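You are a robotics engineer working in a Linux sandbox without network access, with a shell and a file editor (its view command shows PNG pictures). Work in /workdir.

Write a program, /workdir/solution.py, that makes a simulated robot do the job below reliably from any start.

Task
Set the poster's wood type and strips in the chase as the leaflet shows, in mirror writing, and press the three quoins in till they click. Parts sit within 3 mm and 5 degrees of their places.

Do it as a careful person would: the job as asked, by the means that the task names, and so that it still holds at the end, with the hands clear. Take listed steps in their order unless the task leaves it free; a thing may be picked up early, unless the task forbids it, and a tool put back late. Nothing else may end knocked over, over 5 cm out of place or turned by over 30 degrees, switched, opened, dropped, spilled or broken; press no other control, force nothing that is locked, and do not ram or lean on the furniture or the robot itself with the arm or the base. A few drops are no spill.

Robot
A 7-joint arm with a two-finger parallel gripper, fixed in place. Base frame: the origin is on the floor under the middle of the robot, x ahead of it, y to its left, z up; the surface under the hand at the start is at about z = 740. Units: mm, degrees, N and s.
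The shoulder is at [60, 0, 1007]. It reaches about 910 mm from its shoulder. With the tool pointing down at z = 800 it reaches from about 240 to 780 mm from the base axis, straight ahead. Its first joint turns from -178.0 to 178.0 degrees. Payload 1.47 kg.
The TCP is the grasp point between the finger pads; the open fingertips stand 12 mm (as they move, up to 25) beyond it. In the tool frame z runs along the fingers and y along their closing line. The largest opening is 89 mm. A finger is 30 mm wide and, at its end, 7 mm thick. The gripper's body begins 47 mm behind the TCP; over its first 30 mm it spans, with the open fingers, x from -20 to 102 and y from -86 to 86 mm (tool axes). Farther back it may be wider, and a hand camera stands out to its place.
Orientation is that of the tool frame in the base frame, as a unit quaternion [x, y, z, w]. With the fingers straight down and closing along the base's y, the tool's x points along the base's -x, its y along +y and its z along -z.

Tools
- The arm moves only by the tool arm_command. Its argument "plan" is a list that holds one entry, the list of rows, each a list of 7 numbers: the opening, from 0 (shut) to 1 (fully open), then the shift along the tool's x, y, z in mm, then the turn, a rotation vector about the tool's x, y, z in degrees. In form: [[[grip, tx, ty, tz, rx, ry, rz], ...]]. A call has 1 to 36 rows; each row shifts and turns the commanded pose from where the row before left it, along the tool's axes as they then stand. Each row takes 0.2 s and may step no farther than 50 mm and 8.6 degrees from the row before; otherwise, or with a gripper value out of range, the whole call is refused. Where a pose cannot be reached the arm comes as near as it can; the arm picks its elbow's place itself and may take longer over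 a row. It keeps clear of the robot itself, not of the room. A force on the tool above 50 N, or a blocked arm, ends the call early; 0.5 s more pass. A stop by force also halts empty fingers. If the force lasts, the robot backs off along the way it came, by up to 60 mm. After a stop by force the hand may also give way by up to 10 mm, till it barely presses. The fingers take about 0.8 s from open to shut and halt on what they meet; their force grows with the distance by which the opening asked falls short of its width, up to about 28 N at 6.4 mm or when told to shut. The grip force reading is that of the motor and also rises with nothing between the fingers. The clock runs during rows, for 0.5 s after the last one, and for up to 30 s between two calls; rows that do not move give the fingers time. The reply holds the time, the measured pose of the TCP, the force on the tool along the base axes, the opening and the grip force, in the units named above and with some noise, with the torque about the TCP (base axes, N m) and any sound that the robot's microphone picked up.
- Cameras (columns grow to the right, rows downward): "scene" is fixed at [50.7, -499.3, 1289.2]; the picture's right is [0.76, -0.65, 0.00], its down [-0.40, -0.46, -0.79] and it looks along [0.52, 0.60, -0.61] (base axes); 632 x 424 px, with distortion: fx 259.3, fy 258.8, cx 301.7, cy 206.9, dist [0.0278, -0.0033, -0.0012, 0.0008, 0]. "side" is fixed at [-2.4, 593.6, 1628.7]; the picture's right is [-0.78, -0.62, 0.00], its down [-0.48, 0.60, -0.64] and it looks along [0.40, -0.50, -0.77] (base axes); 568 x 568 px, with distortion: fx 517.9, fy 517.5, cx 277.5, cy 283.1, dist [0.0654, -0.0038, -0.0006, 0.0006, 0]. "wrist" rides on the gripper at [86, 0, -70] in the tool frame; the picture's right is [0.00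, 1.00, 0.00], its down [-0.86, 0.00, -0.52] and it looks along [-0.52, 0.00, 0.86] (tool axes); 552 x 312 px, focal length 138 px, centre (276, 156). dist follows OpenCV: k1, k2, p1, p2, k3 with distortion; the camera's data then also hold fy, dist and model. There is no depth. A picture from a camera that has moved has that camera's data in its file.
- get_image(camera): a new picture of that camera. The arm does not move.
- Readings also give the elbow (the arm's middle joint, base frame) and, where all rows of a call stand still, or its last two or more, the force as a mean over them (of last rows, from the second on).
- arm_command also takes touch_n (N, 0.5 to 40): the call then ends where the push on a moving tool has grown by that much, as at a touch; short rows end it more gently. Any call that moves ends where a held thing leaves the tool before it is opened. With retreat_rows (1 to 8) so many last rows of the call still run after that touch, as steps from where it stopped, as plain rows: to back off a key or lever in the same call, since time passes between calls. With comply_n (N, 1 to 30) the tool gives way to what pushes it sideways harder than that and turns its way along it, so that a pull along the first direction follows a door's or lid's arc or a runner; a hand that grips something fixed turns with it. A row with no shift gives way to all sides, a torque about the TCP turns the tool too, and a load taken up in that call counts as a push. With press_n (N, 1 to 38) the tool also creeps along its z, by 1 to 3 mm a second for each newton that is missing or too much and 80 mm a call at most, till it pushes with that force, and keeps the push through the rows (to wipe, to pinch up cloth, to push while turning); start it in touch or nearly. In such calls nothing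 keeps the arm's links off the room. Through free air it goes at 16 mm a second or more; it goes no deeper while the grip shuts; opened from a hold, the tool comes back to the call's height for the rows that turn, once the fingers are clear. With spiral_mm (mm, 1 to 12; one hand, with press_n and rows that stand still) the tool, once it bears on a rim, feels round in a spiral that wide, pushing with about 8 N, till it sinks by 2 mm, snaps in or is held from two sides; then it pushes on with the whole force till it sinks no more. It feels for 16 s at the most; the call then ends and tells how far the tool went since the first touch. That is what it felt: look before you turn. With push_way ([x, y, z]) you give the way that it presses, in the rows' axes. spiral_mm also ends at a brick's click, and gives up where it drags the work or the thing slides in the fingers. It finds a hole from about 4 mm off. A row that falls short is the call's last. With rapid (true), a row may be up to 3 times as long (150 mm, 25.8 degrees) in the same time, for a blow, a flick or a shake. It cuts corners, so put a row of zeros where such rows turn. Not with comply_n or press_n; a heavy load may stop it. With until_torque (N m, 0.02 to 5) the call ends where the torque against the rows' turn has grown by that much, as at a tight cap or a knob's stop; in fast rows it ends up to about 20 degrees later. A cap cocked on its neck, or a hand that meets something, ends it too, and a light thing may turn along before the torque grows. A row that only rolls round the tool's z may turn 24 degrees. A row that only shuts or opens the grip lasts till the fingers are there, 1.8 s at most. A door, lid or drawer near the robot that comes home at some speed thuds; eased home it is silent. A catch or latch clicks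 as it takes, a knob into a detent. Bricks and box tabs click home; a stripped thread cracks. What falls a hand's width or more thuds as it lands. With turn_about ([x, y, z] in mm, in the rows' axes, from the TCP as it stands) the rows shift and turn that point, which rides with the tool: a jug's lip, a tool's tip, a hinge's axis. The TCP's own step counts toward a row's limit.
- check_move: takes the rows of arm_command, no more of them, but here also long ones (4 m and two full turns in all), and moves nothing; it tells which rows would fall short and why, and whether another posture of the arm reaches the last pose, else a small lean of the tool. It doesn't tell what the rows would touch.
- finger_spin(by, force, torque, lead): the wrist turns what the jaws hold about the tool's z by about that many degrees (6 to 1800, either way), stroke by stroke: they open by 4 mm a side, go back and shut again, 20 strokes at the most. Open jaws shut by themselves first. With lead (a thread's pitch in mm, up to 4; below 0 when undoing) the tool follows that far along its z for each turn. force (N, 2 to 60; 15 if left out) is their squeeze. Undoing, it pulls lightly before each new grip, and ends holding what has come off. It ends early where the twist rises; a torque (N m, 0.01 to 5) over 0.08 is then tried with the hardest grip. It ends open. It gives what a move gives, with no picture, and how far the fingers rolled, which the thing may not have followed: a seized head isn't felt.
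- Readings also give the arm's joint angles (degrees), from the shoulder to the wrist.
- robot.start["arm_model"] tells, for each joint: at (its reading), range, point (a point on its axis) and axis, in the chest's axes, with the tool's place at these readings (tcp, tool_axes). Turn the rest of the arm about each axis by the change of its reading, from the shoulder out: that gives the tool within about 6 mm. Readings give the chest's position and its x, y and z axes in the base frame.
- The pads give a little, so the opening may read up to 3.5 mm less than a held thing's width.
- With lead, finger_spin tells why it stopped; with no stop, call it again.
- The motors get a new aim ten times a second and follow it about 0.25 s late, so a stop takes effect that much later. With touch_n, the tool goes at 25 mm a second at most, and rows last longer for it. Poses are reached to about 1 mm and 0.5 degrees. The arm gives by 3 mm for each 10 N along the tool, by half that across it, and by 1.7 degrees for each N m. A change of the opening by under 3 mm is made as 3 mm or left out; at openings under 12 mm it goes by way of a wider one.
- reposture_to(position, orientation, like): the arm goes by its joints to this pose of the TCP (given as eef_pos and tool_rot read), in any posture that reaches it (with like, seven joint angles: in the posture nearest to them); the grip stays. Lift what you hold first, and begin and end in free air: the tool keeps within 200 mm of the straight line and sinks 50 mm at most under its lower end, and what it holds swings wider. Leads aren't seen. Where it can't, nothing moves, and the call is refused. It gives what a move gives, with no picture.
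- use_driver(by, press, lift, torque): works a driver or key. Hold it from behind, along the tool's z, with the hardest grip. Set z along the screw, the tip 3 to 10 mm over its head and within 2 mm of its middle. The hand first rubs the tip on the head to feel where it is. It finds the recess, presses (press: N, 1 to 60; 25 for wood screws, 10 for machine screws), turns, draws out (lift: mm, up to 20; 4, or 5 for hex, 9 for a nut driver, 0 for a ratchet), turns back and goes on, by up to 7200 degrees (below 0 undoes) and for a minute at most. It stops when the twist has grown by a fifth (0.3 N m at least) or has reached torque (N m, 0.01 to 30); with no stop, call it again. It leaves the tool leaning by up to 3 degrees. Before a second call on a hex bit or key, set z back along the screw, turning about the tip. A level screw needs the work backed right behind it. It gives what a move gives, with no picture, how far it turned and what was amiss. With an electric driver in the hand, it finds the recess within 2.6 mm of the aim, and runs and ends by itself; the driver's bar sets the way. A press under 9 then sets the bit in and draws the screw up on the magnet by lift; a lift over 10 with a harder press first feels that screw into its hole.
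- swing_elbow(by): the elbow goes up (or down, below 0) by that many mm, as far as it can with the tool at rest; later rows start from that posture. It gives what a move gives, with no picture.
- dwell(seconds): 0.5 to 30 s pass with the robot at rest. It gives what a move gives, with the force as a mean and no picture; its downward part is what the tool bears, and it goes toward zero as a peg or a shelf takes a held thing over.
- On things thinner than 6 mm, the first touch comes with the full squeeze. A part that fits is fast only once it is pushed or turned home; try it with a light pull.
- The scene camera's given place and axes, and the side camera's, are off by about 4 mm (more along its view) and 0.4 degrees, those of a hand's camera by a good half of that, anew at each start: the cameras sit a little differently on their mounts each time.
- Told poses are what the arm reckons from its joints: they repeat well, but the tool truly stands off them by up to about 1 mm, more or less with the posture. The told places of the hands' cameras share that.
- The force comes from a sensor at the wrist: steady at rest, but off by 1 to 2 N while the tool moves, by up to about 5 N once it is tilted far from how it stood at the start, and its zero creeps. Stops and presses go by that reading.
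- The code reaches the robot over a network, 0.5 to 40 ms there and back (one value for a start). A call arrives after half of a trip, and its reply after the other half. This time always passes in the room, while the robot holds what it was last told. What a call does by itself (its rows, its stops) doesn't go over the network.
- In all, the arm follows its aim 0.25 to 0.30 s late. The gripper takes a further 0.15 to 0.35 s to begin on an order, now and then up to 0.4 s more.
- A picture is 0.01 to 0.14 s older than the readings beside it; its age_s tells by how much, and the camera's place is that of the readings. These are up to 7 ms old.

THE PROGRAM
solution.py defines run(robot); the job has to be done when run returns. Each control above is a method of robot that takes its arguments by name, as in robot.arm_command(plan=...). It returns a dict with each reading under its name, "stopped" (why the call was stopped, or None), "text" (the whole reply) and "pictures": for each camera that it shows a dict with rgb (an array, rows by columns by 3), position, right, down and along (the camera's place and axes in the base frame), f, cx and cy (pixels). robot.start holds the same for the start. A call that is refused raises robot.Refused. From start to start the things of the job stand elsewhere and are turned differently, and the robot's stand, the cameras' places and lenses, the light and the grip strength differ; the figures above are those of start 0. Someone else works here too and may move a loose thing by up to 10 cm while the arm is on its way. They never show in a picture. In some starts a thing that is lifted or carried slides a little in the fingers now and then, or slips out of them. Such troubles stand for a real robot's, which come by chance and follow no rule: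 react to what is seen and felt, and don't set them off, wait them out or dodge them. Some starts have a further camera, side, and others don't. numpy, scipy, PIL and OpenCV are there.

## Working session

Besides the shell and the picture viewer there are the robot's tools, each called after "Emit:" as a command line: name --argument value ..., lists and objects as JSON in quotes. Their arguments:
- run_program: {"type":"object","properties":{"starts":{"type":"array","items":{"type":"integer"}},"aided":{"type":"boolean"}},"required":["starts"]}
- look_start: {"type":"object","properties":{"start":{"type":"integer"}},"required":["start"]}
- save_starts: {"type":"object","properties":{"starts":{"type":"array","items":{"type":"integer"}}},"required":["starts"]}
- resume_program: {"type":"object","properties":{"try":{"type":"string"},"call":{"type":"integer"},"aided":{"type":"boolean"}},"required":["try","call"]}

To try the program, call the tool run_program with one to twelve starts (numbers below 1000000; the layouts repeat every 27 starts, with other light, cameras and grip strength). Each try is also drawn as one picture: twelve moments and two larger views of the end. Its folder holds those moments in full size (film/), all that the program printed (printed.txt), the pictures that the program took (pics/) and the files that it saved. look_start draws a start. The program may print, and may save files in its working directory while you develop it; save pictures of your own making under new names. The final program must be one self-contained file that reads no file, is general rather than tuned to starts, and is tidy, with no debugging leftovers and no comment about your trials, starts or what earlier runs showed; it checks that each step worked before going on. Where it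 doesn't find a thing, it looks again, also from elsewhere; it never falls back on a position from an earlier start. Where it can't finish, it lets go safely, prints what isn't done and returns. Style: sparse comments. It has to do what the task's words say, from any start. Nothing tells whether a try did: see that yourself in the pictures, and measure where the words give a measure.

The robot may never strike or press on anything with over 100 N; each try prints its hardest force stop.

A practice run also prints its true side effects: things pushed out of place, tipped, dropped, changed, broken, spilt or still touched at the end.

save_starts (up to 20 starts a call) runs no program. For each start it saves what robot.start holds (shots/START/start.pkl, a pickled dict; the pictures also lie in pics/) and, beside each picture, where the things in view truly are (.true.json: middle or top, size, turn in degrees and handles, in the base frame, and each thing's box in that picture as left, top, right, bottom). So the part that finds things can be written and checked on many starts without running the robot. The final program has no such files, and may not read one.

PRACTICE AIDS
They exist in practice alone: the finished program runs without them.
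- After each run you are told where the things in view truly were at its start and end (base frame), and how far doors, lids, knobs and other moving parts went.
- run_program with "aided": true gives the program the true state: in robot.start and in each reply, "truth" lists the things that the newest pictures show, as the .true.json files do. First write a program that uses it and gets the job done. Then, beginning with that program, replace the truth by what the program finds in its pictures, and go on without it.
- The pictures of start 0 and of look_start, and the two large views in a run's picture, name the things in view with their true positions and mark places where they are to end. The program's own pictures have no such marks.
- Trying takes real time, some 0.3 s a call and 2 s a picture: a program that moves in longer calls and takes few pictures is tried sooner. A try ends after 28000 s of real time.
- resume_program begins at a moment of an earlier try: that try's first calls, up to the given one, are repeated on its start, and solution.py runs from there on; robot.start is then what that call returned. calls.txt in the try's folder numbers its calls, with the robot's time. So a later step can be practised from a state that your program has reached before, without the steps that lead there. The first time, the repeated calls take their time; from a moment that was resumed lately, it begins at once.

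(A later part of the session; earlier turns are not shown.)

```bash
cd /workdir && cat src/g_job.py
```

```text
class Job(Bench):
    """Sets the forme."""

    def grips(self, part, turns, lean=(0, 0), alone=False):
        """Grips that leave the part's neighbours alone, the deepest and most comfortable first."""
        others = [] if alone else [other for other in self.obstacles(part) if other.gap_to(part.body(8)).min() < 60]
        for depth, (shift, spare) in product((DEEP, MEDIUM, SHALLOW), STANCES[part.bumps:]):
            for turn in sorted(turns, key=lambda t: abs(wrap(part.place[3] + t - azimuth(part.place)))):
                grip = Grip(part.kind, turn, shift * part.kind.size[0], lean, spare, depth)
                if self.is_free(grip.pose(part.place), grip.opening) and grip.has_room(part.place, others):
                    yield grip

    def direct_grip(self, part, slot):
        """A grip with which the part can go straight to its slot, and the slot's half turn for it."""
        for grip in self.grips(part, (0, 180)):
            poses = {flip: grip.pose(compose(self.chase, slot.place + [0, 0, 0, flip]))
                     for flip in range(0, 360, part.kind.period)}
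            to_end = slot.is_narrow * (part.kind.size[0] / 2 + BEYOND_LINE) * np.r_[unit(self.chase[3]), 0, 0, 0, 0]
            flips = [flip for flip, pose in poses.items()
                     if self.is_free(pose, grip.opening) and self.is_free(pose + to_end, grip.opening)]
            if flips:
                return grip, min(flips, key=lambda flip: abs(poses[flip][3] - azimuth(poses[flip])))
        return None, 0

    def any_grip(self, part, alone=False, leans=LEANS):
        """A grip that may lean, and as a last resort stand askew."""
        turns = np.arange(0, 360, 180 if part.kind.size[0] > 60 else 90)
        for skew, lean in product((0, 15, -15, 30, -30) if part.kind.is_type else (0,), leans):
            if any(in_reach(Grip(part.kind, turn, shift * part.kind.size[0], lean).pose(part.place))
                   for turn in turns + skew for shift in (-0.2, 0.2)):
                for grip in self.grips(part, turns + skew, lean, alone):
                    return grip
        return None

    def resting_places(self, part, grip):
        """Flat, empty spots among the parts from which the part can go straight to its slot."""
        cell = 3.0
        slot = next(slot for slot in self.slots[self.done:] if slot.kind is part.kind)
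        points = grid([*self.chase[:2], self.table + 4, 0], 480, 480, cell)
        rough = []
        for view in self.views:
            colours, valid = view.ortho(points)
            light = cv2.blur(np.log(colours + 20), (2, 2))
            rough.append(np.where(valid, cv2.morphologyEx(light, cv2.MORPH_GRADIENT, np.ones((3, 3))).max(2), 9))
        spots = points[::4, ::4].reshape(-1, 3)
        allowed = self.area.find_simplex(spots[:, :2]) >= 0
        allowed &= np.linalg.norm(spots[:, :2] - SHOULDER[:2], axis=1) < 690
        size, options = part.kind.size[:2] + 30, []
        for yaw in range(0, 180, 15):
            footprint = np.uint8(paint(turned([rectangle(*size)], yaw), size.max() * 0.7, size.max() * 0.7, cell) > 0.5)
            scores = np.min([cv2.dilate(np.float32(r), footprint) for r in rough], 0)[::4, ::4].ravel()
            options += [(score, *spot, yaw + flip) for score, spot in zip(scores[allowed], spots[allowed])
                        for flip in (0, 180) if score < 0.16 + 0.05 * self.crowding]
        others = self.obstacles(part) + self.uneven
        for score, *place in sorted(options):
            there = Part(part.kind, place)
            if ((slot is self.slots[self.done] or not self.in_chase(there.place)) and self.is_free(grip.pose(there.place))
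                    and all(other.gap_to(there.body()).min() > max(23 - 4 * self.crowding, 10) for other in others)
                    and grip.has_room(there.place, others) and self.direct_grip(there, slot)[0]):
                log("  rest", there.place, round(score, 2))
                others.append(there)
                yield there.place

    def pick(self, part, grip):
        arm, pose = self.arm, grip.pose(part.place)
        arm.opening = grip.opening
        above = raised(pose, pose[2] + max(self.table + 32 - grip.lowest(pose), 12))
        self.travel(above)
        stopped = not arm.move(pose, step=4, touch_n=4)
        if arm.pose[2] < pose[2] + max(grip.depth - grip.least_depth - 1.5, 1.5):
            if stopped:
                log("  RIM", arm.pose[2] - pose[2])
                arm.move(raised(arm.pose, arm.pose[2] + 1))
            arm.set_opening(0, 1)
            log("  grip", grip.turn, grip.shift, grip.lean, grip.spare, grip.depth, "w", arm.width, arm.measured() - pose)
            if grip.holds(arm.width):
                grip.shift += (arm.measured() - pose)[:2] @ unit(pose[3])
                grip.depth -= arm.pose[2] - pose[2]
                corners = attitude(pose).inv().apply(part.corners() - arm.pose[:3])
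                self.held = SimpleNamespace(part=part, grip=grip, corners=corners)
                self.move(raised(arm.pose, pose[2] + 36), step=12)
                return
            log("  MISSED")
            arm.set_opening(max(arm.width + 4, grip.opening))
        else:
            log("  TOUCHED", grip.turn, grip.shift, grip.lean, grip.spare, grip.depth, arm.pose - pose)
        part.bumps += 1
        arm.move(above)
        raise Lost(part)

    def let_go(self, spare):
        self.held = None
        self.arm.set_opening(self.arm.width + spare, 1)
        self.arm.move(raised(self.arm.pose, self.arm.pose[2] + 22), step=12)

    def empty_hand(self):
        """Set down on the spot whatever is still between the fingers, and lift the hand clear."""
        arm = self.arm
        if self.held and arm.width > 3:
            arm.move(raised(arm.pose, self.table + finger_length(arm.width) + 6), step=3, touch_n=3)
            self.let_go(8)
        self.held = None
        arm.move(raised(arm.pose, max(arm.pose[2], self.table + TRAVEL)), step=12)

    def put_down(self, places):
        """Set the held part down at the first of the places where nothing is in the way."""
        part, grip = self.held.part, self.held.grip
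        for place in places:
            pose = grip.pose(place)
            pose[5] /= 2
            self.travel(raised(pose, pose[2] + 28))
            if self.move(raised(pose, pose[2] + 6), step=4, touch_n=3):
                self.move(raised(pose, pose[2] - 8), step=1.2, touch_n=2.5)
            log("  down", self.arm.pose - pose)
            if self.arm.pose[2] < pose[2] + 5:
                break
            self.uneven.append(Part(part.kind, place))
        part.place, part.bumps = place.copy(), 0
        self.let_go(10)

    def relocate(self, part, grip):
        """Move a part to where it is easy to take; with no such spot, look at the table again."""
        places = self.resting_places(part, grip)
        first = next(places, None)
        if first is None:
            self.crowding += 1
            return self.survey()
        self.pick(part, grip)
        self.put_down(chain([first], islice(places, 2), [part.place]))

    def hook_pose(self, part):
        """A pose with the fingertips on the floor behind a strip's long side, or None."""
        heading = azimuth(part.place) + wrap(part.place[3] + 90 - azimuth(part.place), 180)
        for pitch in (35, 45, 55) if part.kind.size[0] > 100 else ():
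            behind = part.kind.size[1] / 2 + (part.kind.top - 3) * np.tan(np.radians(pitch)) + 5
            pose = make_pose(part.place[:3] + [*(behind * unit(heading)), 3], heading, pitch)
            pose[:3] -= attitude(pose).apply([-15, 0, finger_length(40)])
            if self.is_free(pose, 40):
                return pose
        return None

    def draw_nearer(self, part):
        """Pull in a strip that lies crosswise and too far out to be gripped."""
        arm, pose = self.arm, self.hook_pose(part)
        way, begin = np.r_[-unit(pose[3]), 0, 0, 0, 0], part.place.copy()
        for pull in range(20, 121, 10):
            part.place = begin + pull * way[:4]
            if self.any_grip(part, alone=True):
                break
        arm.opening = 40
        self.travel(raised(pose, pose[2] + 30))
        if arm.move(pose, step=3, touch_n=3) or arm.pose[2] < pose[2] + 5:
            arm.move(raised(arm.pose, max(arm.pose[2], pose[2]) + 1) + (pull + 20) * way, step=4, touch_n=4)
        log("  DRAWN", pull, arm.pose - pose)
        part.place = begin + max((arm.pose - pose) @ way - 5, 0) * way[:4]
        arm.move(arm.pose - 4 * way, raised(arm.pose - 4 * way, pose[2] + 30), step=10)

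    def drag_ways(self, part):
        """Level shifts that neither tip the part nor run it into anything, the most promising first."""
        kind, others, options = part.kind, self.obstacles(part), []

        def clearance(place):
            body = Part(kind, place).body()
            return min(leaflet_gap(self.leaflet, body), *(other.gap_to(body).min() for other in others))

        for length, angle in product((30, 50, 70), range(0, 360, 30)):
            way = np.r_[length * unit(part.place[3] + angle), 0, 0]
            there = Part(kind, part.place + way)
            if ((kind, angle) not in self.drags and np.all(np.abs(unit(angle)) * (1.4 * kind.top - 8) < kind.size[:2])
                    and all(clearance(part.place + t * way) > min(clearance(part.place) - 1, 8) for t in (0.3, 0.6, 1))):
                ring = there.ring()
                bare = greyness(self.close, ring[part.gap_to(ring) > 12]) > 0.85
                easy = bare and self.any_grip(there, leans=[lean for lean in LEANS if lean[1] == 0]) is not None
                options.append((not easy, not bare, length, angle, way))
        return [option[3:] for option in sorted(options)]

    def drag_pose(self, part, way):
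        """A pose with the shut fingertips' lowest corner on the part's top, free all along a way, or None."""
        top = part.place[:3] + [*(-4 * unit(bearing(way))), part.kind.top]
        for (pitch, roll), turn in product(TILTS, sorted(range(-150, 151, 30), key=abs)):
            pose = make_pose(top, azimuth(top) + turn, pitch, roll)
            tips = attitude(pose).apply(np.c_[rectangle(30, 14), np.full(4, finger_length(0))])
            pose[:3] -= tips[tips[:, 2] < tips[:, 2].min() + 1].mean(0)
            if all(self.is_free(pose + [*(t * way), 0, 0], 0) for t in (0, 0.5, 1)):
                return pose
        return None

    def drag(self, part):
        """Slide a part that cannot be gripped where it lies, with the fingertips on its top."""
        arm = self.arm
        for angle, way in self.drag_ways(part):
            pose = self.drag_pose(part, way)
            if pose is not None:
                self.drags.add((part.kind, angle))
                arm.opening = 0
                self.travel(raised(pose, pose[2] + 12))
                if not arm.move(raised(pose, pose[2] - 5), step=1.2, touch_n=2.5):
                    pressing = raised(arm.pose, arm.pose[2] - 2)
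                    log("  DRAG", way, pose, arm.pose - pose, arm.force)
                    arm.move(pressing)
                    log("  pressing", arm.force)
                    arm.move(pressing + [*way, 0, 0], step=4, touch_n=7)
                    log("  dragged", arm.pose - pressing, arm.force)
                    part.place[:2] += (arm.pose - pressing)[:2]
                arm.move(raised(arm.pose, pose[2] + 20), step=8)
                return
        raise Lost(part)

    def make_way(self, part):
        """Deal with a part that cannot go straight to its slot."""
        grip = self.any_grip(part)
        if grip:
            return self.relocate(part, grip)
        part.bumps = 0
        if not self.any_grip(part, alone=True) and self.hook_pose(part) is not None:
            return self.draw_nearer(part)
        gaps = {other: other.gap_to(part.body()).min() for other in self.loose if other is not part}
        for other in sorted(gaps, key=gaps.get):
            if gaps[other] < 26 and self.any_grip(other):
                log("  NEIGHBOUR", other.kind.name, gaps[other])
                self.inspect(other, self.any_grip(other).pose(other.place))
                grip = self.any_grip(other)
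                if grip:
                    return self.relocate(other, grip)
        return self.drag(part)

    def feel_towards(self, direction, distance, force):
        """Creep on till something resists, then ease off till the part bears no side load."""
        arm, way = self.arm, np.r_[unit(self.chase[3] + direction), 0, 0, 0, 0]
        f0, p0 = arm.force, arm.measured()  # dev
        if self.move(arm.pose + distance * way, step=0.5, touch_n=force):
            log("  NOFEEL")
            return
        touch = arm.measured()
        f1 = arm.force  # dev
        for _ in range(4):
            self.move(arm.pose - 0.6 * way)
            if (touch - arm.measured()) @ way > 0.4:
                break
        log("  feel", np.array([(touch - p0) @ way - distance + 10, (f1 - f0) @ way[:3], (arm.force - f0) @ way[:3], (touch - arm.measured()) @ way]), _ + 1)

    def take_by_top(self, slot, pose_at):
        """Let the part down near its slot and take it anew by its top edges. How far short it stands, or None."""
        arm, grip, size = self.arm, self.held.grip, slot.kind.size
        for short in [BEYOND_LINE - 15 + END_HOLD] if slot.is_narrow else np.array([8, 16]) + max(15 - size[0] / 2, 0):
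            above, low = (pose_at(short, slot.aside, tips) for tips in (OVER_FORME, slot.rest + size[2] - SHALLOW))
            self.move(above, step=8)
            self.move(low, step=3, touch_n=3)
            if arm.pose[2] < low[2] + SHALLOW:
                log("  stage", arm.pose[2] - low[2], arm.width)
                arm.set_opening(grip.width + 5, 1)
                arm.move(low, step=2, touch_n=3)
                grip.depth = SHALLOW
                if slot.is_narrow:
                    grip.shift = np.copysign(size[0] / 2 + 15 - END_HOLD, unit(low[3]) @ unit(self.chase[3]))
                    arm.move(pose_at(short, slot.aside, size[2] - SHALLOW), step=5, touch_n=4)
                arm.set_opening(0, 1)
                return short
            log("  BUMP", arm.pose[2] - low[2])
            self.move(raised(arm.pose, above[2]), step=5)
        return None

    def slide_home(self, slot, pose_at):
        """Slide the part against its neighbours. How far short of its slot it ends, or None."""
        arm, short = self.arm, self.take_by_top(slot, pose_at)
        if short is None:
            return None
        if slot.is_narrow:
            low = slot.kind.size[2] - SHALLOW + 0.8
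            self.move(pose_at(short, slot.aside, low), pose_at(short, 6, low), step=3, touch_n=4)
            self.feel_towards(slot.across, 16, 2.0)
            return short
        low = min(slot.kind.size[2] - SHALLOW + 9, CHASE_DEPTH + 8.2)
        lift = max(CHASE_DEPTH + slot.beside + 1.2 - low, 0)
        self.move(pose_at(short, slot.aside, low), pose_at(short, 12, low), pose_at(6, 12, low), step=4, touch_n=4)
        self.feel_towards(slot.along, 16, 2.0)
        lifted = raised(arm.pose, arm.pose[2] + lift)
        self.move(lifted, lifted + [*(6 * unit(self.chase[3] + slot.across)), 0, 0, 0, 0], step=3, touch_n=4)
        self.feel_towards(slot.across, 16, 3.0 if lift else 2.0)
        return 0

    def seat_quoin(self, slot, pose_at):
        """Lower a quoin between wall and forme, as far as the fingers can go. None if it does not go in."""
        arm, clicks = self.arm, self.arm.clicks
        entered = CHASE_DEPTH + slot.kind.size[2] - self.held.grip.depth - 2.5
        for aside in (0, 1.3, -1.3, 2.5, -2.5):
            above = pose_at(0, aside, OVER_FORME - 4)
            self.move(above, step=5)
            self.move(pose_at(0, aside, CHASE_DEPTH + 1.2), step=1.5, touch_n=5)
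            log("  quoin", aside, arm.pose[2] - pose_at(0, 0, 0)[2], arm.force)
            if arm.pose[2] < pose_at(0, aside, entered)[2]:
                slot.clicked = arm.clicks > clicks
                return 0
            log("  RETRY")
            self.move(raised(arm.pose, above[2]), step=5)
        return None

    def insert(self, part, grip, slot, flip):
        """Carry a part to its slot. False if it had to be put down elsewhere."""
        def pose_at(short, aside, tips):
            offset = -short * unit(slot.along) - aside * unit(slot.across)
            return grip.pose(compose(self.chase, slot.place + [*offset, tips - slot.kind.size[2] + grip.depth, flip]))

        self.pick(part, grip)
        self.look_at_chase(lambda: pose_at(0, 0, OVER_FORME) if slot.is_quoin else pose_at(8, slot.aside, OVER_FORME))
        log_hand(self)
        short = (self.seat_quoin if slot.is_quoin else self.slide_home)(slot, pose_at)
        if short is not None:
            part.place = compose(self.chase, slot.place + [*(-short * unit(slot.along)), 0, flip])
            self.let_go(7)
            return True
        self.put_down(chain(islice(self.resting_places(part, grip), 2), [part.place]))
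        return False

    def offset_of(self, view, slot, guess):
        """How far a part lies from its slot (right, towards the head, turn); None if it is not there."""
        expected = compose(self.chase, slot.place + [*guess[:2], 0, guess[2]])
        sightings = scan(view, slot.kind, expected[:2], 16, expected[2], self.lenient) if slot.kind.is_type else []
        fits = [fit([view], slot.outlines, start, (9, 5, 3, 2) if slot.is_strip else (3, 2, 2))
                for start in [expected] + [seen.place for seen in sightings]]
        place, _, share = max(fits, key=lambda result: result[2])
        least = 0.7 if slot.kind.is_type and not sightings else 0.45
        offset = slot.offset(self.chase, place)
        log("  set", slot.kind.name, offset, round(share, 2))
        return offset if share > least and abs(offset[2]) < 25 else None

    def check_slot(self, slot, guess):
        """The offset of the part in a slot, from a second view if the first does not show it."""
        for heights, shift in (((80, 95), 0), ((110, 125), 25)):
            spot = slot.place[:2] - shift * unit(slot.across)
            view = self.look_at_chase(lambda: self.handiest(
                [self.over_chase(*spot, height, slot.place[3] + turn) for height in heights for turn in (0, 180)]))
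            offset = self.offset_of(view, slot, guess)
            if offset is not None:
                return offset
            log("  UNSEEN")
        return None

    def nudge(self, slot, offset, direction):
        """Push a part up to its neighbours, or a quoin to the middle of its place, with the shut fingertips."""
        arm, way = self.arm, unit(direction)
        part = Part(slot.kind, slot.place + [*offset[:2], 0, offset[2]])
        rear = ((part.corners() - part.place[:3])[:, :2] @ -way).max()
        spot, height, beyond = part.place[:2] - (rear + 10.5) * way, 1.2, 0.5
        if not slot.is_quoin:
            spot -= (direction == slot.along) * max(16 - slot.kind.size[1] / 2, 0) * unit(slot.across)
            room = np.array([-LEFT, HEAD]) - 9 - 8 * np.abs(way[::-1])
            spot, height, beyond = np.clip(spot, -room, room), slot.kind.size[2] - CHASE_DEPTH - SHALLOW, 10
        pose = self.handiest([self.over_chase(*spot, height + finger_length(0), direction + turn) for turn in (90, -90)])
        arm.opening = 0
        self.travel(raised(pose, pose[2] + 18))
        log("  NUDGE", direction)
        if arm.move(pose, step=3, touch_n=3) or (arm.pose[2] < pose[2] + 2 and arm.move(raised(pose, arm.pose[2] + 1))):
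            self.feel_towards(direction, 3 - offset[:2] @ way + beyond, 3.0)
        arm.move(raised(arm.pose, pose[2] + 20), step=8)

    def settle(self, part, slot):
        """Check a part in its slot, and push it up to its neighbours if it stands off."""
        offset = slot.offset(self.chase, part.place)
        for nudges_left in (3, 2, 1, 0):
            offset = self.check_slot(slot, offset)
            if offset is None:
                return False
            part.place = compose(self.chase, slot.place + [*offset[:2], 0, offset[2]])
            if slot.is_quoin:
                return np.abs(offset).max() < 4
            # The parts that follow close small gaps, except along the side strips.
            gaps = {90: -offset[1], 180: offset[0]}
            gaps[slot.across] += abs(np.radians(offset[2])) * slot.kind.size[0] / 2 - 3.2
            gaps[slot.along] -= 2.3 if slot.along == 90 else 4.0
            direction = max(gaps, key=gaps.get)
            if slot.is_narrow and offset[1] > 4:
                raise Trouble(f"the {slot.kind.name} has fallen over")
            if gaps[direction] < (0 if nudges_left else 2):
                return abs(offset[2]) < 12
            if nudges_left:
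                self.nudge(slot, offset, direction)
                offset *= [1, 0.2, 0.3] if direction == 90 else [0.2, 1, 0.3]
        return False

    def choose(self, slot):
        """The loose part to take for a slot: one that lies in the chase, else the easiest."""
        for attempt in range(5):
            choices = [part for part in self.loose if part.kind is slot.kind]
            if choices:
                return min(choices, key=lambda part: (
                    not self.in_chase(part.place), self.direct_grip(part, slot)[0] is None, -part.score))
            if attempt == 2:
                self.lenient, self.mirages = True, []
            if attempt < 4:
                self.survey(thorough=attempt % 2 == 1)
        raise Trouble(f"the {slot.kind.name} was not found")

    def bring(self, part, slot):
        """One step towards having the part in its slot; True once it is there."""
        grip = self.direct_grip(part, slot)[0] or self.any_grip(part, alone=True)
        pose = self.hook_pose(part) if grip is None else grip.pose(part.place)
        log(slot.kind.name, part.place)
        self.inspect(part, pose)
        if part.kind is not slot.kind:
            return False
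        grip, flip = self.direct_grip(part, slot)
        if grip:
            return self.insert(part, grip, slot, flip) and self.settle(part, slot)
        on_floor = part.place[2] < self.chase[2] - CHASE_DEPTH + 1
        if on_floor and np.abs(slot.offset(self.chase, part.place)).max() < 25 and self.settle(part, slot):
            return True
        self.make_way(part)
        return False

    def fill(self, slot):
        losses = self.crowding = 0
        for _ in range(16):
            part = self.choose(slot)
            try:
                if self.bring(part, slot):
                    self.loose = [other for other in self.loose if other is not part]
                    return
            except Lost as lost:
                log("  LOST", lost.part.kind.name)
                self.empty_hand()
                self.search(lost.part)
                losses += 1
                self.lenient |= losses >= 6
                if losses % 3 == 0:
                    self.survey(thorough=losses % 2 == 1)
        raise Trouble(f"the {slot.kind.name} could not be set")

    def press(self, slot, highest):
        """Push on a quoin till it clicks, giving way to side loads, unless it stands too high to be seated."""
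        arm, clicks = self.arm, self.arm.clicks
        top = compose(self.chase, slot.place + [0, 0, slot.kind.top + finger_length(0), 0])
        pose = self.handiest([make_pose(top[:3], top[3] + turn) for turn in (0, 180)])
        arm.opening = 0
        self.travel(raised(pose, pose[2] + 12))
        unloaded = arm.force
        arm.move(raised(pose, pose[2] - 3), step=1.5, touch_n=3)
        touch = arm.pose[2] - pose[2]  # dev
        if arm.pose[2] < pose[2] + highest:
            while arm.clicks == clicks and arm.force[2] - unloaded[2] < 40 and arm.pose[2] > pose[2] - 22:
                arm.move(arm.pose + [*(0.25 * (arm.force - unloaded)[:2]), -1.5, 0, 0, 0], step=1)
        log("  press", touch, arm.clicks > clicks, arm.force - unloaded, arm.pose - pose)
        arm.move(raised(arm.pose, pose[2] + 8), raised(pose, pose[2] + 15), step=6)
        slot.clicked = arm.clicks > clicks

    def lock_up(self):
        for highest, slot in product((3, 3, 3, 9), self.slots):
            if slot.is_quoin and not slot.clicked:
                offset = self.check_slot(slot, np.zeros(3))
                self.press(slot, highest)
                if not slot.clicked and offset is not None:
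                    self.nudge(slot, offset, slot.along + 180 * (offset[:2] @ unit(slot.along) > 0))

    def faults(self):
        """What a last look shows to be amiss with the type and the quoins."""
        view = self.confirm_chase(self.chase)
        if view is None:
            return ["the chase could not be checked"]
        offsets = {slot: self.offset_of(view, slot, np.zeros(3)) for slot in self.slots if slot.kind.is_type}
        return [f"the {slot.kind.name} is not seen in its place" for slot, offset in offsets.items()
                if offset is None or np.any(np.abs(offset - [1.3, -0.7, 0]) > (5, 5, 10))]

    def work(self):
        self.calibrate()
        self.survey()
        if sum(part.score > 0.72 for part in self.loose) < len(self.slots):
            self.survey(thorough=True)
        frame = to_world(self.chase, np.c_[rectangle(*CHASE_SIZE), np.zeros(4)])
        self.area = Delaunay([part.place[:2] for part in self.loose] + list(frame[:, :2]))
        for slot in self.slots:
            self.fill(slot)
            self.done += 1
        self.lock_up()
        return self.faults()

    def undone(self):
        left = [f"not set: {slot.kind.name}" for slot in self.slots[self.done:]]
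        return left + [f"not clicked in: {slot.kind.name}" for slot in self.slots if slot.is_quoin and not slot.clicked]


def run(robot):
    job = Job(robot)
    try:
        faults = job.work()
    except Exception as trouble:
        log("FAIL", traceback.format_exc())
        faults = [f"stopped: {trouble}"]
        job.empty_hand()
    print("; ".join(faults + job.undone()) or "The forme is set and the three quoins have clicked.")
```

```bash
cd /workdir && awk '/\] D /{f=1} f' runs/031_start92/log.txt | cut -c1-220 | head -90
```

```text
[68|368] D [ 520.7  333.1  743.5  324. ]
[70|372]   seen D [ 521.2  334.   743.5  324.9] 0.93 0.98 [ 0.5  0.9  0.   0.9]
[70|372]   seen U [ 521.5  334.2  743.5  145.1] 0.71 0.77 [   0.8    1.1    0.  -178.9]
[70|375]   grip 0 0.00 (0, 0) 10 13.50 w 42.00 [-0.1  0.4  0.4 -0.1 -0.1 -0. ]
[71|378]   hand [ 0.4  0.8] -0.10 0.86 42.00
[71|380]   stage 0.00 42.00
[71|387]   feel [-1.5 -0.9  0.2  0.7] 2
[71|391]   feel [-0.9 -0.9 -0.3  1.4] 2
[72|395]   set D [ 1.4 -1.4 -0.1] 0.98
[72|395] U [ 480.7  397.5  743.5  131.4]
[74|399]   seen U [ 480.4  397.4  743.5  131.8] 0.91 0.91 [-0.3 -0.1  0.   0.3]
[74|399]   seen T [ 486.8  389.8  743.5  312.3] 0.72 0.65 [  6.1  -7.8   0.  180.9]
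[74|402]   grip 0 0.00 (0, 0) 10 13.50 w 42.00 [-0.5  0.1  0.9  0.3 -0.1 -0.2]
[75|405]   hand [-0.   1.4] 1.40 0.68 42.00
[75|407]   stage 0.00 42.00
[75|414]   feel [-0.6 -1.4  0.2  1.6] 2
[75|418]   feel [-0.9 -0.6  0.3  1.1] 2
[76|422]   set U [ 1.3 -1.4 -1.7] 1.00
[76|422] T [ 343.6  414.3  743.5   90. ]
[78|426]   seen T [ 344.5  413.6  743.5   88.9] 0.94 1.00 [ 0.9 -0.7  0.  -1.1]
[78|429]   grip 0 0.00 (0, 0) 10 13.50 w 42.00 [-0.5 -0.2  0.1  0.4  0.2  0. ]
[79|432]   hand [-0.3 -8.2] -0.10 0.69 42.00
[79|434]   stage 0.00 42.00
[79|441]   feel [-0.6 -1.   0.1  0.8] 2
[79|445]   feel [-0.7 -0.4 -0.2  1.3] 2
[80|449]   set T [ 0.9 -1.1  0. ] 0.95
[80|449] S [ 406.3  471.6  743.5   56.8]
[82|453]   seen S [ 406.4  471.8  743.5   57. ] 0.92 0.89 [ 0.1  0.2  0.   0.2]
[82|456]   grip 0 0.00 (0, 0) 10 13.50 w 42.00 [-0.2 -0.  -0.4  0.2 -0.1  0.1]
[83|459]   hand [ 2.1  0.3] 2.20 0.84 42.00
[83|461]   stage 0.00 42.00
[83|468]   feel [-0.8 -1.3 -0.2  0.9] 2
[83|472]   feel [-1.3 -1.1 -0.1  1.4] 2
[84|476]   set S [ 2.  -0.6  2. ] 0.89
[84|476] rule [ 469.7 -185.7  743.5   93.3]
[86|480]   seen rule [ 469.9 -184.7  743.5   93.5] 0.92 0.91 [ 0.1  1.   0.   0.2]
[86|483]   grip 180 0.00 (0, 0) 10 13.50 w 10.00 [ 0.7  0.4 -1.7 -0.1 -0.   0. ]
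[87|486]   hand [ 0.1  0.9] -0.00 0.93 10.00
[87|488]   stage 0.00 10.00
[87|495]   feel [-4.7  0.2  0.9  1.2] 1
[88|499]   set rule [-0.6  7.  -1.1] 0.69
[88|499] FAIL Traceback (most recent call last):
  File "solution.py", line 1451, in run
    faults = job.work()
  File "solution.py", line 1438, in work
    self.fill(slot)
    ~~~~~~~~~^^^^^^
  File "solution.py", line 1383, in fill
    if self.bring(part, slot):
       ~~~~~~~~~~^^^^^^^^^^^^
  File "solution.py", line 1371, in bring
    return self.insert(part, grip, slot, flip) and self.settle(part, slot)
                                                   ~~~~~~~~~~~^^^^^^^^^^^^
  File "solution.py", line 1340, in settle
    raise Trouble(f"the {slot.kind.name} has fallen over")
<run_path>.Trouble: the rule has fallen over

[88|500] truth dark strip [ 0.3 -0.6  0.1  0.   0. ]
[88|500] truth long strip [ 2.7 -0.4  0.1  0.   0. ]
[88|500] truth hare [ 0.7 -0.   0.1  0.   0. ]
[88|500] truth N [ 0.2 -0.9  0.1  0.   0. ]
[88|500] truth E [ 0.2 -0.9  0.1  0.   0. ]
[88|500] truth P [ 0.7 -0.9  0.1  0.   0. ]
[88|500] truth O [ 0.7 -0.8  0.1  0.   0. ]
[88|500] truth O [ 0.8 -1.   0.1  0.   0. ]
[88|500] truth I [ 0.8 -2.   0.1  0.   0. ]
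[88|500] truth D [ 0.8 -1.9  0.1  0.   0. ]
[88|500] truth U [10.8 -4.9 25.1  0.   0. ]
[88|500] truth T [17.3 -2.8 11.1  0.   0. ]
[88|500] truth S [17.8 -0.8 11.1  0.   0. ]
```

```bash
cd /workdir && cat src/a_arm.py src/b_view.py src/c_parts.py
```

```text
from itertools import chain, islice, product
from types import SimpleNamespace

import cv2
import numpy as np
from scipy.ndimage import gaussian_filter, map_coordinates
from scipy.optimize import least_squares
from scipy.spatial import Delaunay
from scipy.spatial.distance import cdist
from scipy.spatial.transform import Rotation

SHOULDER = np.array([60.0, 0.0, 1007.0])
CAMERA = np.array([85.7, 0.0, -70.3])
WRIST = 269.0
OPEN = 88.8


def unit(angle):
    return np.array([np.cos(np.radians(angle)), np.sin(np.radians(angle))])


def wrap(angle, period=360):
    return (angle + period / 2) % period - period / 2


def bearing(vector):
    return np.degrees(np.arctan2(vector[1], vector[0]))


def azimuth(point):
    return bearing(np.asarray(point[:2]) - SHOULDER[:2])


def attitude(pose):
    """Tool rotation of a pose (x, y, z, heading of the camera side, pitch, roll)."""
    return Rotation.from_euler("ZYX", [pose[3], -pose[4], 180 + pose[5]], degrees=True)


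def make_pose(point, heading, pitch=0.0, roll=0.0):
    middle = azimuth(point)
    return np.array([*point, middle + wrap(heading - middle), pitch, roll], float)


def raised(pose, z):
    return np.array([pose[0], pose[1], z, *pose[3:]])


def tool_points(pose, points):
    return pose[:3] + attitude(pose).apply(points)


def finger_length(opening):
    """How far the fingertips stand beyond the TCP."""
    return np.interp(opening, [0, 8, 18, 27, 36, 44, 53, 71, 89],
                     [24.6, 25.3, 25.6, 25.4, 24.8, 24.0, 22.5, 18.9, 12.5])


class Arm:
    def __init__(self, robot):
        self.robot = robot
        self.reading = robot.start
        self.opening = self.width
        self.pose = self.measured()
        self.clicks = 0

    @property
    def width(self):
        return self.reading["gripper_width"]

    @property
    def force(self):
        return np.array(self.reading["wrist_force"])

    def measured(self):
        point = self.reading["eef_pos"]
        heading, pitch, roll = Rotation.from_quat(self.reading["tool_rot"]).as_euler("ZYX", degrees=True)
        near = azimuth(point) - self.reading["joint angles"][6]
        return np.array([*point, near + wrap(heading - near), -pitch, wrap(roll - 180)])

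    def rows(self, poses):
        rows, last = [], self.pose
        for pose in poses:
            back = attitude(last).inv()
            turn = (back * attitude(pose)).as_rotvec(degrees=True)
            rows.append([min(self.opening / OPEN, 1.0), *back.apply(pose[:3] - last[:3]), *turn])
            last = pose
        return np.array(rows).tolist()

    def move(self, *goals, step=45.0, **options):
        """Go through the goals in straight lines; False if something stopped the arm."""
        poses, last = [], self.pose
        for goal in goals:
            change = goal - last
            count = max(np.linalg.norm(change[:3]) / step, np.linalg.norm(change[3:]) / 7.5, 1)
            poses += [last + change * t for t in np.linspace(0, 1, int(np.ceil(count)) + 1)[1:]]
            last = goal
        for part in np.array_split(poses, -(-len(poses) // 36)):
            self.reading = self.robot.arm_command(plan=[self.rows(part)], **options)
            self.clicks += any(word in str(self.reading.get("heard")) for word in ("snap", "click"))
            log_reading(self)
            if not self.keep_track(np.vstack([self.pose, part])):
                return False
        return True

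    def keep_track(self, path):
        """Rows count from the commanded pose, which stays where a call ended early."""
        actual, load = self.measured(), np.linalg.norm(self.force)
        lag = actual - path[-1]
        if not self.reading["stopped"] and np.linalg.norm(lag) < 8 + load / 2:
            self.pose = path[-1] + (0.15 * lag if load < 2 and np.ptp(path, axis=0).max() > 60 else 0)
            return True
        fine = np.vstack([np.linspace(a, b, 40) for a, b in zip(path, path[1:])])
        nearest = fine[np.linalg.norm(fine - actual, axis=1).argmin()]
        self.pose = nearest if np.linalg.norm(nearest - actual) < 3 else actual
        log("SHORT", lag, self.reading["text"][:600]) if not self.reading["stopped"] else None
        return False

    @property
    def twist(self):
        """How far the upper arm has wandered from its plain posture."""
        return abs(self.reading["joint angles"][2])

    def untwist(self):
        here, angle = self.reading, azimuth(self.pose)
        try:
            self.reading = self.robot.reposture_to(position=list(here["eef_pos"]), orientation=list(here["tool_rot"]),
                                                   like=[angle, 0, 0, 110, 0, 70, angle - self.pose[3]])
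        except self.robot.Refused:
            self.reading = self.robot.swing_elbow(by=250)
        log("  POSTURE", here["joint angles"], self.reading["joint angles"], self.measured() - self.pose)
        self.pose = self.measured()

    def set_opening(self, opening, rows=2):
        self.opening = opening
        self.move(*[self.pose] * rows)


MOUNT_WEIGHTS = np.array([1.0, 1.0, 0.4, 12, 12, 12])


def unobstructed(aside, below, opening):
    """Whether a pixel, counted from the picture's middle, shows the room and not the hand."""
    fingers = (below > 7) & (aside > 0.55 * opening - 6) & (aside < 0.72 * opening + 16 + 0.75 * below)
    return ~fingers & (below < 88) & (below > -154) & (aside < 273)


def would_see(pose, points):
    x, y, z = (attitude(pose).inv().apply(points - pose[:3]) - CAMERA).T
    scale = 145 / (0.86 * z - 0.52 * x)
    return unobstructed(np.abs(y) * scale, (-0.86 * x - 0.52 * z) * scale, OPEN).all()


class View:
    """A wrist picture. The mount is the camera's offset from its told place (mm, degrees)."""

    def __init__(self, picture, position, opening, mount):
        self.rgb = picture["rgb"].astype(np.float32)
        self.told = position
        self.told_axes = Rotation.from_matrix(np.transpose([picture[k] for k in ("right", "down", "along")]))
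        self.focal = picture["f"]
        self.middle = np.array([picture["cx"], picture["cy"]]) - 0.5
        self.set_mount(mount)
        rows, columns = np.indices(self.rgb.shape[:2])
        self.clear = unobstructed(np.abs(columns - self.middle[0]), rows - self.middle[1], opening)
        self.channels = {}

    def set_mount(self, mount):
        self.position = self.told + self.told_axes.apply(mount[:3])
        self.axes = (self.told_axes * Rotation.from_rotvec(mount[3:], degrees=True)).as_matrix()

    def project(self, points):
        local = (points - self.position) @ self.axes
        return self.focal * local[..., :2] / np.maximum(local[..., 2:], 1.0) + self.middle

    def sees(self, points):
        pixels = self.project(points)
        return map_coordinates(self.clear, [pixels[..., 1], pixels[..., 0]], order=0)

    def channel(self, weights):
        if weights not in self.channels:
            self.channels[weights] = gaussian_filter(self.rgb @ np.float32(weights), 0.5)
        return self.channels[weights]

    def ortho(self, points):
        """The picture's colours at a grid of points, and where they are valid."""
        pixels = self.project(points).astype(np.float32)
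        return cv2.remap(self.rgb, pixels, None, cv2.INTER_LINEAR), self.sees(points)

    def warp(self, weights, place, count, cell):
        """One channel on a level square grid of 2 * count + 1 cells around a place."""
        steps = np.array([[*unit(place[3]), 0], [*unit(place[3] + 90), 0]]) * cell
        plane = np.vstack([steps, place[:3] - self.position - count * steps.sum(0)]) @ self.axes
        lens = np.array([[self.focal, 0, self.middle[0]], [0, self.focal, self.middle[1]], [0, 0, 1]])
        return cv2.warpPerspective(self.channel(weights), lens @ plane.T, (2 * count + 1,) * 2,
                                   flags=cv2.INTER_LINEAR | cv2.WARP_INVERSE_MAP, borderMode=cv2.BORDER_REPLICATE)


def greyness(views, points):
    """The share of the points that show the grey table, not wood, in at least one view."""
    grey, seen = np.any([((rgb[..., 2] > 0.65 * rgb[..., 0]) & seen, seen)
                         for rgb, seen in (view.ortho(points[None]) for view in views)], 0)
    return grey.sum() / max(seen.sum(), 1)


def to_world(place, points):
    """Points of a thing at place (x, y, z, yaw) in the base frame."""
    return Rotation.from_euler("z", place[3], degrees=True).apply(np.reshape(points, (-1, 3))).reshape(
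        np.shape(points)) + place[:3]


def compose(frame, place):
    return np.array([*to_world(frame, place[:3]), frame[3] + place[3]])


def to_local(place, points):
    return to_world([0, 0, 0, -place[3]], np.asarray(points) - place[:3])


def grid(place, half_x, half_y, cell):
    xs, ys = (np.arange(-round(half / cell), round(half / cell) + 1) * cell for half in (half_x, half_y))
    return to_world(place, np.dstack([*np.meshgrid(xs, ys), np.zeros((len(ys), len(xs)))]))


def rectangle(length, width, x=0.0, y=0.0):
    return np.array([[-1, -1], [1, -1], [1, 1], [-1, 1]]) * [length / 2, width / 2] + [x, y]


class Outline:
    """Sample points along a counter-clockwise polygon whose inside is brighter in the given channel.

    Where the camera looks at its side wall, the edge seen lies `wall` lower (None: not used).
    """

    def __init__(self, polygon, z, weights, wall=0.0, spacing=2.0, margin=1.0):
        points, normals = [], []
        for a, b in zip(polygon, np.roll(polygon, -1, 0)):
            length = np.linalg.norm(b - a)
            along, inner = (b - a) / length, max(length - 2 * margin, 0)
            count = max(int(inner / spacing) + 1, 8 if inner > 1 and len(polygon) == 4 else 1)
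            for t in (np.arange(count) + 0.5) / count - 0.5:
                points.append([*((a + b) / 2 + along * t * inner), z])
                normals.append([along[1], -along[0], 0])
        self.points, self.normals = np.array(points), np.array(normals)
        self.weights, self.wall, self.spacing = weights, wall, spacing

    def facing(self, *directions):
        """Keep only the edges that look in the given directions."""
        keep = (self.normals[:, :2] @ np.transpose(directions)).max(1) > 0.9
        self.points, self.normals = self.points[keep], self.normals[keep]
        return self

    def search(self, view, place, reach):
        """Model points, the pixels where their edges show, the edges' normals, and how many were in sight."""
        points, normals = self.points.copy(), self.normals
        eye = to_local(place, view.position) - points
        facing = (eye * normals).sum(1) / eye[:, 2]
        points[facing > 0, 2] -= self.wall or 0
        world = to_world(place, points)
        keep = view.sees(world) & ((self.wall is not None) | (facing < 0.04))
        points, normals, world = points[keep], normals[keep], world[keep]
        pixels = view.project(world)
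        along = view.project(to_world(place, points + 0.1 * np.cross([0, 0, 1], normals))) - pixels
        across = along[:, ::-1] * [-1, 1] / np.linalg.norm(along, axis=1)[:, None]
        offsets = np.arange(-reach - 0.5, reach + 0.51, 0.5)
        line = pixels[:, None] + offsets[:, None] * across[:, None]
        image = view.channel(self.weights)
        inside, outside = (map_coordinates(image, np.moveaxis(line + s * across[:, None], 2, 0)[::-1],
                                           order=1, mode="nearest") for s in (-0.6, 0.6))
        # Pool neighbours along the same edge against grain.
        pool = (cdist(points, points) < 2.5 * self.spacing) & (normals @ normals.T > 0.9)
        drop = pool @ (inside - outside) / pool.sum(1, keepdims=True)
        best = 1 + drop[:, 1:-1].argmax(1)
        before, peak, after = (drop[np.arange(len(best)), best + k] for k in (-1, 0, 1))
        shift = offsets[best] + 0.25 * (before - after) / np.minimum(before - 2 * peak + after, -1e-6)
        good = (peak > 4) & (peak >= before) & (peak >= after)
        return points[good], (pixels + shift[:, None] * across)[good], across[good], len(points)


def fit(views, outlines, place, reaches, free=(0, 1, 3), mount=None, trust=0.05):
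    """Fit a thing's place, and the mount if given, to edges. Returns both and the share of edges that agree."""
    place, free = np.array(place, float), list(free)
    x = begin = np.r_[place[free], [] if mount is None else mount]

    def apply(x):
        place[free] = x[:len(free)]
        for view in views if mount is not None else ():
            view.set_mount(x[len(free):])

    def misses(x):
        apply(x)
        gaps = [((view.project(to_world(place, points)) - pixels) * across).sum(1)
                for view, points, pixels, across in found]
        return np.concatenate(gaps)

    def cost(x):
        gaps = misses(x)
        prior = [] if mount is None else x[len(free):] * MOUNT_WEIGHTS
        return np.r_[gaps / (1 + (gaps / 0.4) ** 2) ** 0.25, trust * (x - begin), prior]

    for reach in reaches:
        apply(x)
        found, expected = [], 0
        for view in views:
            *edges, counts = zip(*(outline.search(view, place, reach) for outline in outlines))
            found.append((view, *map(np.concatenate, edges)))
            expected += sum(counts)
        x = least_squares(cost, x, max_nfev=12).x
    agreeing = np.sum(np.abs(misses(x)) < 0.7)
    return place, x[len(free):], agreeing / max(expected, 12)


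CELL = 1.5
STROKE = 6.2
INK, RED, GREEN, DARK = (0, -1, 0.6), (0.5, -1, 0.5), (-0.5, 1, -0.5), (-0.33, -0.33, -0.33)
YELLOW, PALE, BROWN, QUOIN, WARM = (0.2, 0.8, -1), (0, 1, 0), (1.3, -2, 0.1), (-1, 0.7, 0.3), (1, 0, -1)


def oval(x, y, long, short, angle=0, begin=0, end=360):
    rim = unit(np.linspace(begin, end, 25)).T * [long, short]
    return rim @ np.array([unit(angle), unit(angle + 90)]) + [x, y]


def bar(x0, y0, x1, y1):
    ends, side = np.array([[x0, y0], [x1, y1]]), unit(bearing([x1 - x0, y1 - y0]) + 90) * STROKE / 2
    return np.vstack([ends + side, ends[::-1] - side])


def bow(x, y, radius, begin, end):
    radii = np.broadcast_to(radius, 2)
    return np.vstack([oval(x, y, *(radii + STROKE / 2), 0, begin, end), oval(x, y, *(radii - STROKE / 2), 0, end, begin)])


def doubled(*pieces):
    return [*pieces, *(-piece for piece in pieces)]


# The faces as they lie in the chase: mirrored, with +y towards the head.
FACES = {
    "O": doubled(bow(0, 5.5, 11.4, 0, 180), bar(11.4, -5.6, 11.4, 5.6)),
    "P": [bar(9.4, -20, 9.4, 20), bar(-0.4, 16.9, 9, 16.9), bar(-0.4, -1.3, 9, -1.3), bow(-0.3, 7.8, 9.1, 90, 270)],
    "E": [bar(7.9, -20, 7.9, 20), bar(-11, 16.9, 8, 16.9), bar(-8, 0, 8, 0), bar(-11, -16.9, 8, -16.9)],
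    "N": doubled(bar(10.9, -20, 10.9, 20), np.array([[6.9, 20], [14, 20], [3.55, 0], [-3.55, 0]])),
    "S": doubled(bow(0, 8.5, (9.4, 8.4), -77, 150), bar(-0.1, 0, 2.4, 0.4)),
    "T": [bar(-12, 16.9, 12, 16.9), bar(0, -20, 0, 17)],
    "U": [bar(-10.4, -6.6, -10.4, 20), bar(10.4, -6.6, 10.4, 20), bow(0, -6.5, 10.4, 180, 360)],
    "D": [bar(10.4, -20, 10.4, 20), bar(0, 16.9, 10, 16.9), bar(0, -16.9, 10, -16.9), bar(-10.4, -6.5, -10.4, 6.5),
          bow(0.1, 6.4, 10.5, 90, 180), bow(0.1, -6.4, 10.5, 180, 270)],
    "I": [bar(0, -20, 0, 20)],
    "hare": [oval(-2.8, -9.1, 13, 9.4), oval(-17.1, -11, 3, 3), oval(11, 1, 6, 4.8, -20), oval(6.4, -5, 3.4, 13),
             oval(2.2, 11.2, 8, 2.3, 115), oval(8.2, 11.6, 7.3, 2.1, 88), oval(6.2, -17.3, 8, 1.8)],
}


def paint(polygons, half_x, half_y, cell):
    """Share of each cell of a grid that the polygons cover."""
    nx, ny = round(half_x / cell), round(half_y / cell)
    canvas = np.zeros((4 * (2 * ny + 1), 4 * (2 * nx + 1)), np.uint8)
    for polygon in polygons:
        corners = (polygon / cell + [nx, ny]) * 4 + 1.5
        cv2.fillPoly(canvas, [np.int32(np.round(corners * 16))], 255, shift=4)
    return cv2.resize(canvas, (2 * nx + 1, 2 * ny + 1), interpolation=cv2.INTER_AREA) / np.float32(255)


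def contours(polygons):
    found, _ = cv2.findContours(np.uint8(paint(polygons, 25, 25, 0.1) > 0.5), cv2.RETR_LIST, cv2.CHAIN_APPROX_NONE)
    return [cv2.approxPolyDP(c, 1.5, True)[::-1, 0] * 0.1 - 25 for c in found if len(c) > 60]


class Kind:
    """A sort of part. Its frame lies in the middle of its foot; it is gripped across y."""

    def __init__(self, name, size, top, weights, tint, leeway, face=None, period=180):
        self.name, self.size, self.top, self.weights, self.period = name, np.array(size, float), top, weights, period
        self.tint, self.leeway = tint, leeway
        self.is_type = name in FACES
        self.face = FACES[name] if self.is_type else [rectangle(*(face or size[:2]))]
        if self.is_type:
            self.outlines = [Outline(c, top, weights, 1.5, 1.5, 0.7) for c in contours(self.face)]
        else:
            self.outlines = [Outline(self.face[0], top, weights, 1.0 if face else None, 2.0, 1.5)]
        half = self.size[:2] / 2 + (-0.5 if self.is_type else 5)
        self.template = gaussian_filter(paint(self.face, *half, CELL), 0.6)
        spots = grid([0, 0, top, 0], *half, CELL)
        self.inside, self.outside = (spots[where][::max(where.sum() // 30, 1)] for where in
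                                     (self.template > 0.93 * self.template.max(), self.template < 0.1))
        self.turn_step = min(9, 360 / size[0])

    def doubt(self, view, places, lenient):
        """For each place: how far the colours there (green and blue over red) are from the part's."""
        colours = []
        for spots in (self.inside, self.outside):
            flat = (spots[:, 0] + 1j * spots[:, 1]) * np.exp(1j * np.radians(places[:, 3:]))
            rgb, seen = view.ortho(np.dstack([flat.real, flat.imag, flat.real * 0 + self.top]) + places[:, None, :3])
            colours.append(np.median(rgb, 1) + 1)
        inner, outer = colours
        doubt = 1.0 * ((seen.mean(1) < 0.9) | ((inner - outer) @ self.weights < (18 if self.is_type else 6)))
        amiss = 0
        if self.is_type and self.name != "hare":
            amiss = np.maximum((inner[:, 0] - inner[:, 2]) / np.maximum(outer[:, 0] - outer[:, 2], 1) - 0.45, 0)
            inner = outer
        amiss += 2 * np.maximum(np.abs(inner[:, 1:] / inner[:, :1] - self.tint) - self.leeway, 0).sum(1)
        washed_out = lenient & (inner[:, 0] > 205) & (inner[:, 2] < 0.88 * inner[:, 0])
        return doubt + np.where(washed_out, np.minimum(amiss, 0.06), amiss)


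def letter(name, width, period=360):
    return Kind(name, (width, 42, 21), 23, INK, (0.76, 0.4), (0.08, 0.12), period=period)


KINDS = {kind.name: kind for kind in [
    letter("N", 31, 180), letter("E", 25), letter("P", 28), letter("O", 32, 180), letter("I", 14, 180),
    letter("D", 30), letter("U", 30), letter("T", 27), letter("S", 28, 180),
    Kind("hare", (46, 42, 21), 23, INK, (0.28, 0.22), (0.12, 0.14), period=360),
    Kind("long strip", (162, 17, 16), 16, YELLOW, (0.7, 0.17), (0.06, 0.06)),
    Kind("dark strip", (137, 17, 16), 16, BROWN, (0.56, 0.26), (0.06, 0.09)),
    Kind("reglet", (162, 8, 16), 16, PALE, (0.87, 0.48), (0.08, 0.12)),
    Kind("rule", (162, 10, 21), 23, RED, (0.37, 0.14), (0.16, 0.15), face=(162, 4.5)),
    Kind("short quoin", (44, 19.5, 21), 21, QUOIN, (2.1, 1.5), (0.8, 0.6)),
    Kind("long quoin", (58, 19.5, 21), 21, QUOIN, (2.1, 1.5), (0.8, 0.6)),
]}


class Part:
    def __init__(self, kind, place, score=0.0):
        self.kind, self.place, self.score = kind, np.array(place, float), score
        self.bumps = 0

    def gap_to(self, points):
        """Level distance from the part's body to points; negative inside."""
        beyond = np.abs(to_local(self.place, points)[..., :2]) - self.kind.size[:2] / 2
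        return np.linalg.norm(np.maximum(beyond, 0), axis=-1) + np.minimum(beyond.max(-1), 0)

    def body(self, cell=3.0):
        return grid(self.place, *np.maximum(self.kind.size[:2] / 2 - 2, 0), cell).reshape(-1, 3)

    def corners(self, z=0.0, margin=0.0):
        return to_world(self.place, np.c_[rectangle(*(self.kind.size[:2] + 2 * margin)), np.full(4, z)])

    def ring(self):
        return to_world(self.place, Outline(rectangle(*(self.kind.size[:2] + 16)), 0, None).points)

    def overlaps(self, other):
        if np.linalg.norm(self.place[:2] - other.place[:2]) > 170 or abs(self.place[2] - other.place[2]) > 13:
            return False
        return max(np.mean(self.gap_to(other.body()) < 0), np.mean(other.gap_to(self.body()) < 0)) > 0.35


def distinct(parts, wanted=None):
    """The best of each group of sightings that claim the same spot, and no more of a kind than are wanted."""
    kept = []
    for part in sorted(parts, key=lambda p: (0.25 if p.kind.name == "I" else 0) - p.score):
        room = wanted is None or sum(other.kind is part.kind for other in kept) < wanted.count(part.kind)
        if room and not any(part.overlaps(other) for other in kept):
            kept.append(part)
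    return kept


def scan(view, kind, centre, radius, floor, lenient):
    """Sightings of a kind of part within a radius of a point. A lenient scan allows for glare and hard shadows."""
    count = int((radius + kind.size[0] / 2 + 25) / CELL)
    hits = []
    for yaw in np.arange(0, kind.period, kind.turn_step):
        image = view.warp(kind.weights, np.array([*centre, floor + kind.top, yaw]), count, CELL)
        score = cv2.matchTemplate(image, kind.template, cv2.TM_CCOEFF_NORMED)
        rows, columns = np.nonzero((score > 0.5) & (score == cv2.dilate(score, np.ones((9, 9)))))
        local = (np.c_[columns, rows] - np.array(score.shape[::-1]) // 2) * CELL
        points = to_world([*centre, floor, yaw], np.c_[local, rows * 0])
        hits.append(np.c_[points, rows * 0 + yaw, score[rows, columns]][np.linalg.norm(local, axis=1) < radius])
    hits = np.vstack(hits)
    hits = hits[np.argsort(-hits[:, 4])[:4000]]
    if len(hits):
        hits[:, 4] -= kind.doubt(view, hits[:, :4], lenient)
    hits = hits[hits[:, 4] > (0.7 if kind.is_type else 0.55) - 0.07 * lenient]
    slant = np.linalg.norm(hits[:, :2] - view.position[:2], axis=1) / (view.position[2] - floor)
    hits[:, 4] -= 0.08 * slant ** 2
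    return distinct([Part(kind, hit[:4], hit[4]) for hit in hits[np.argsort(-hits[:, 4])[:40]]])
```

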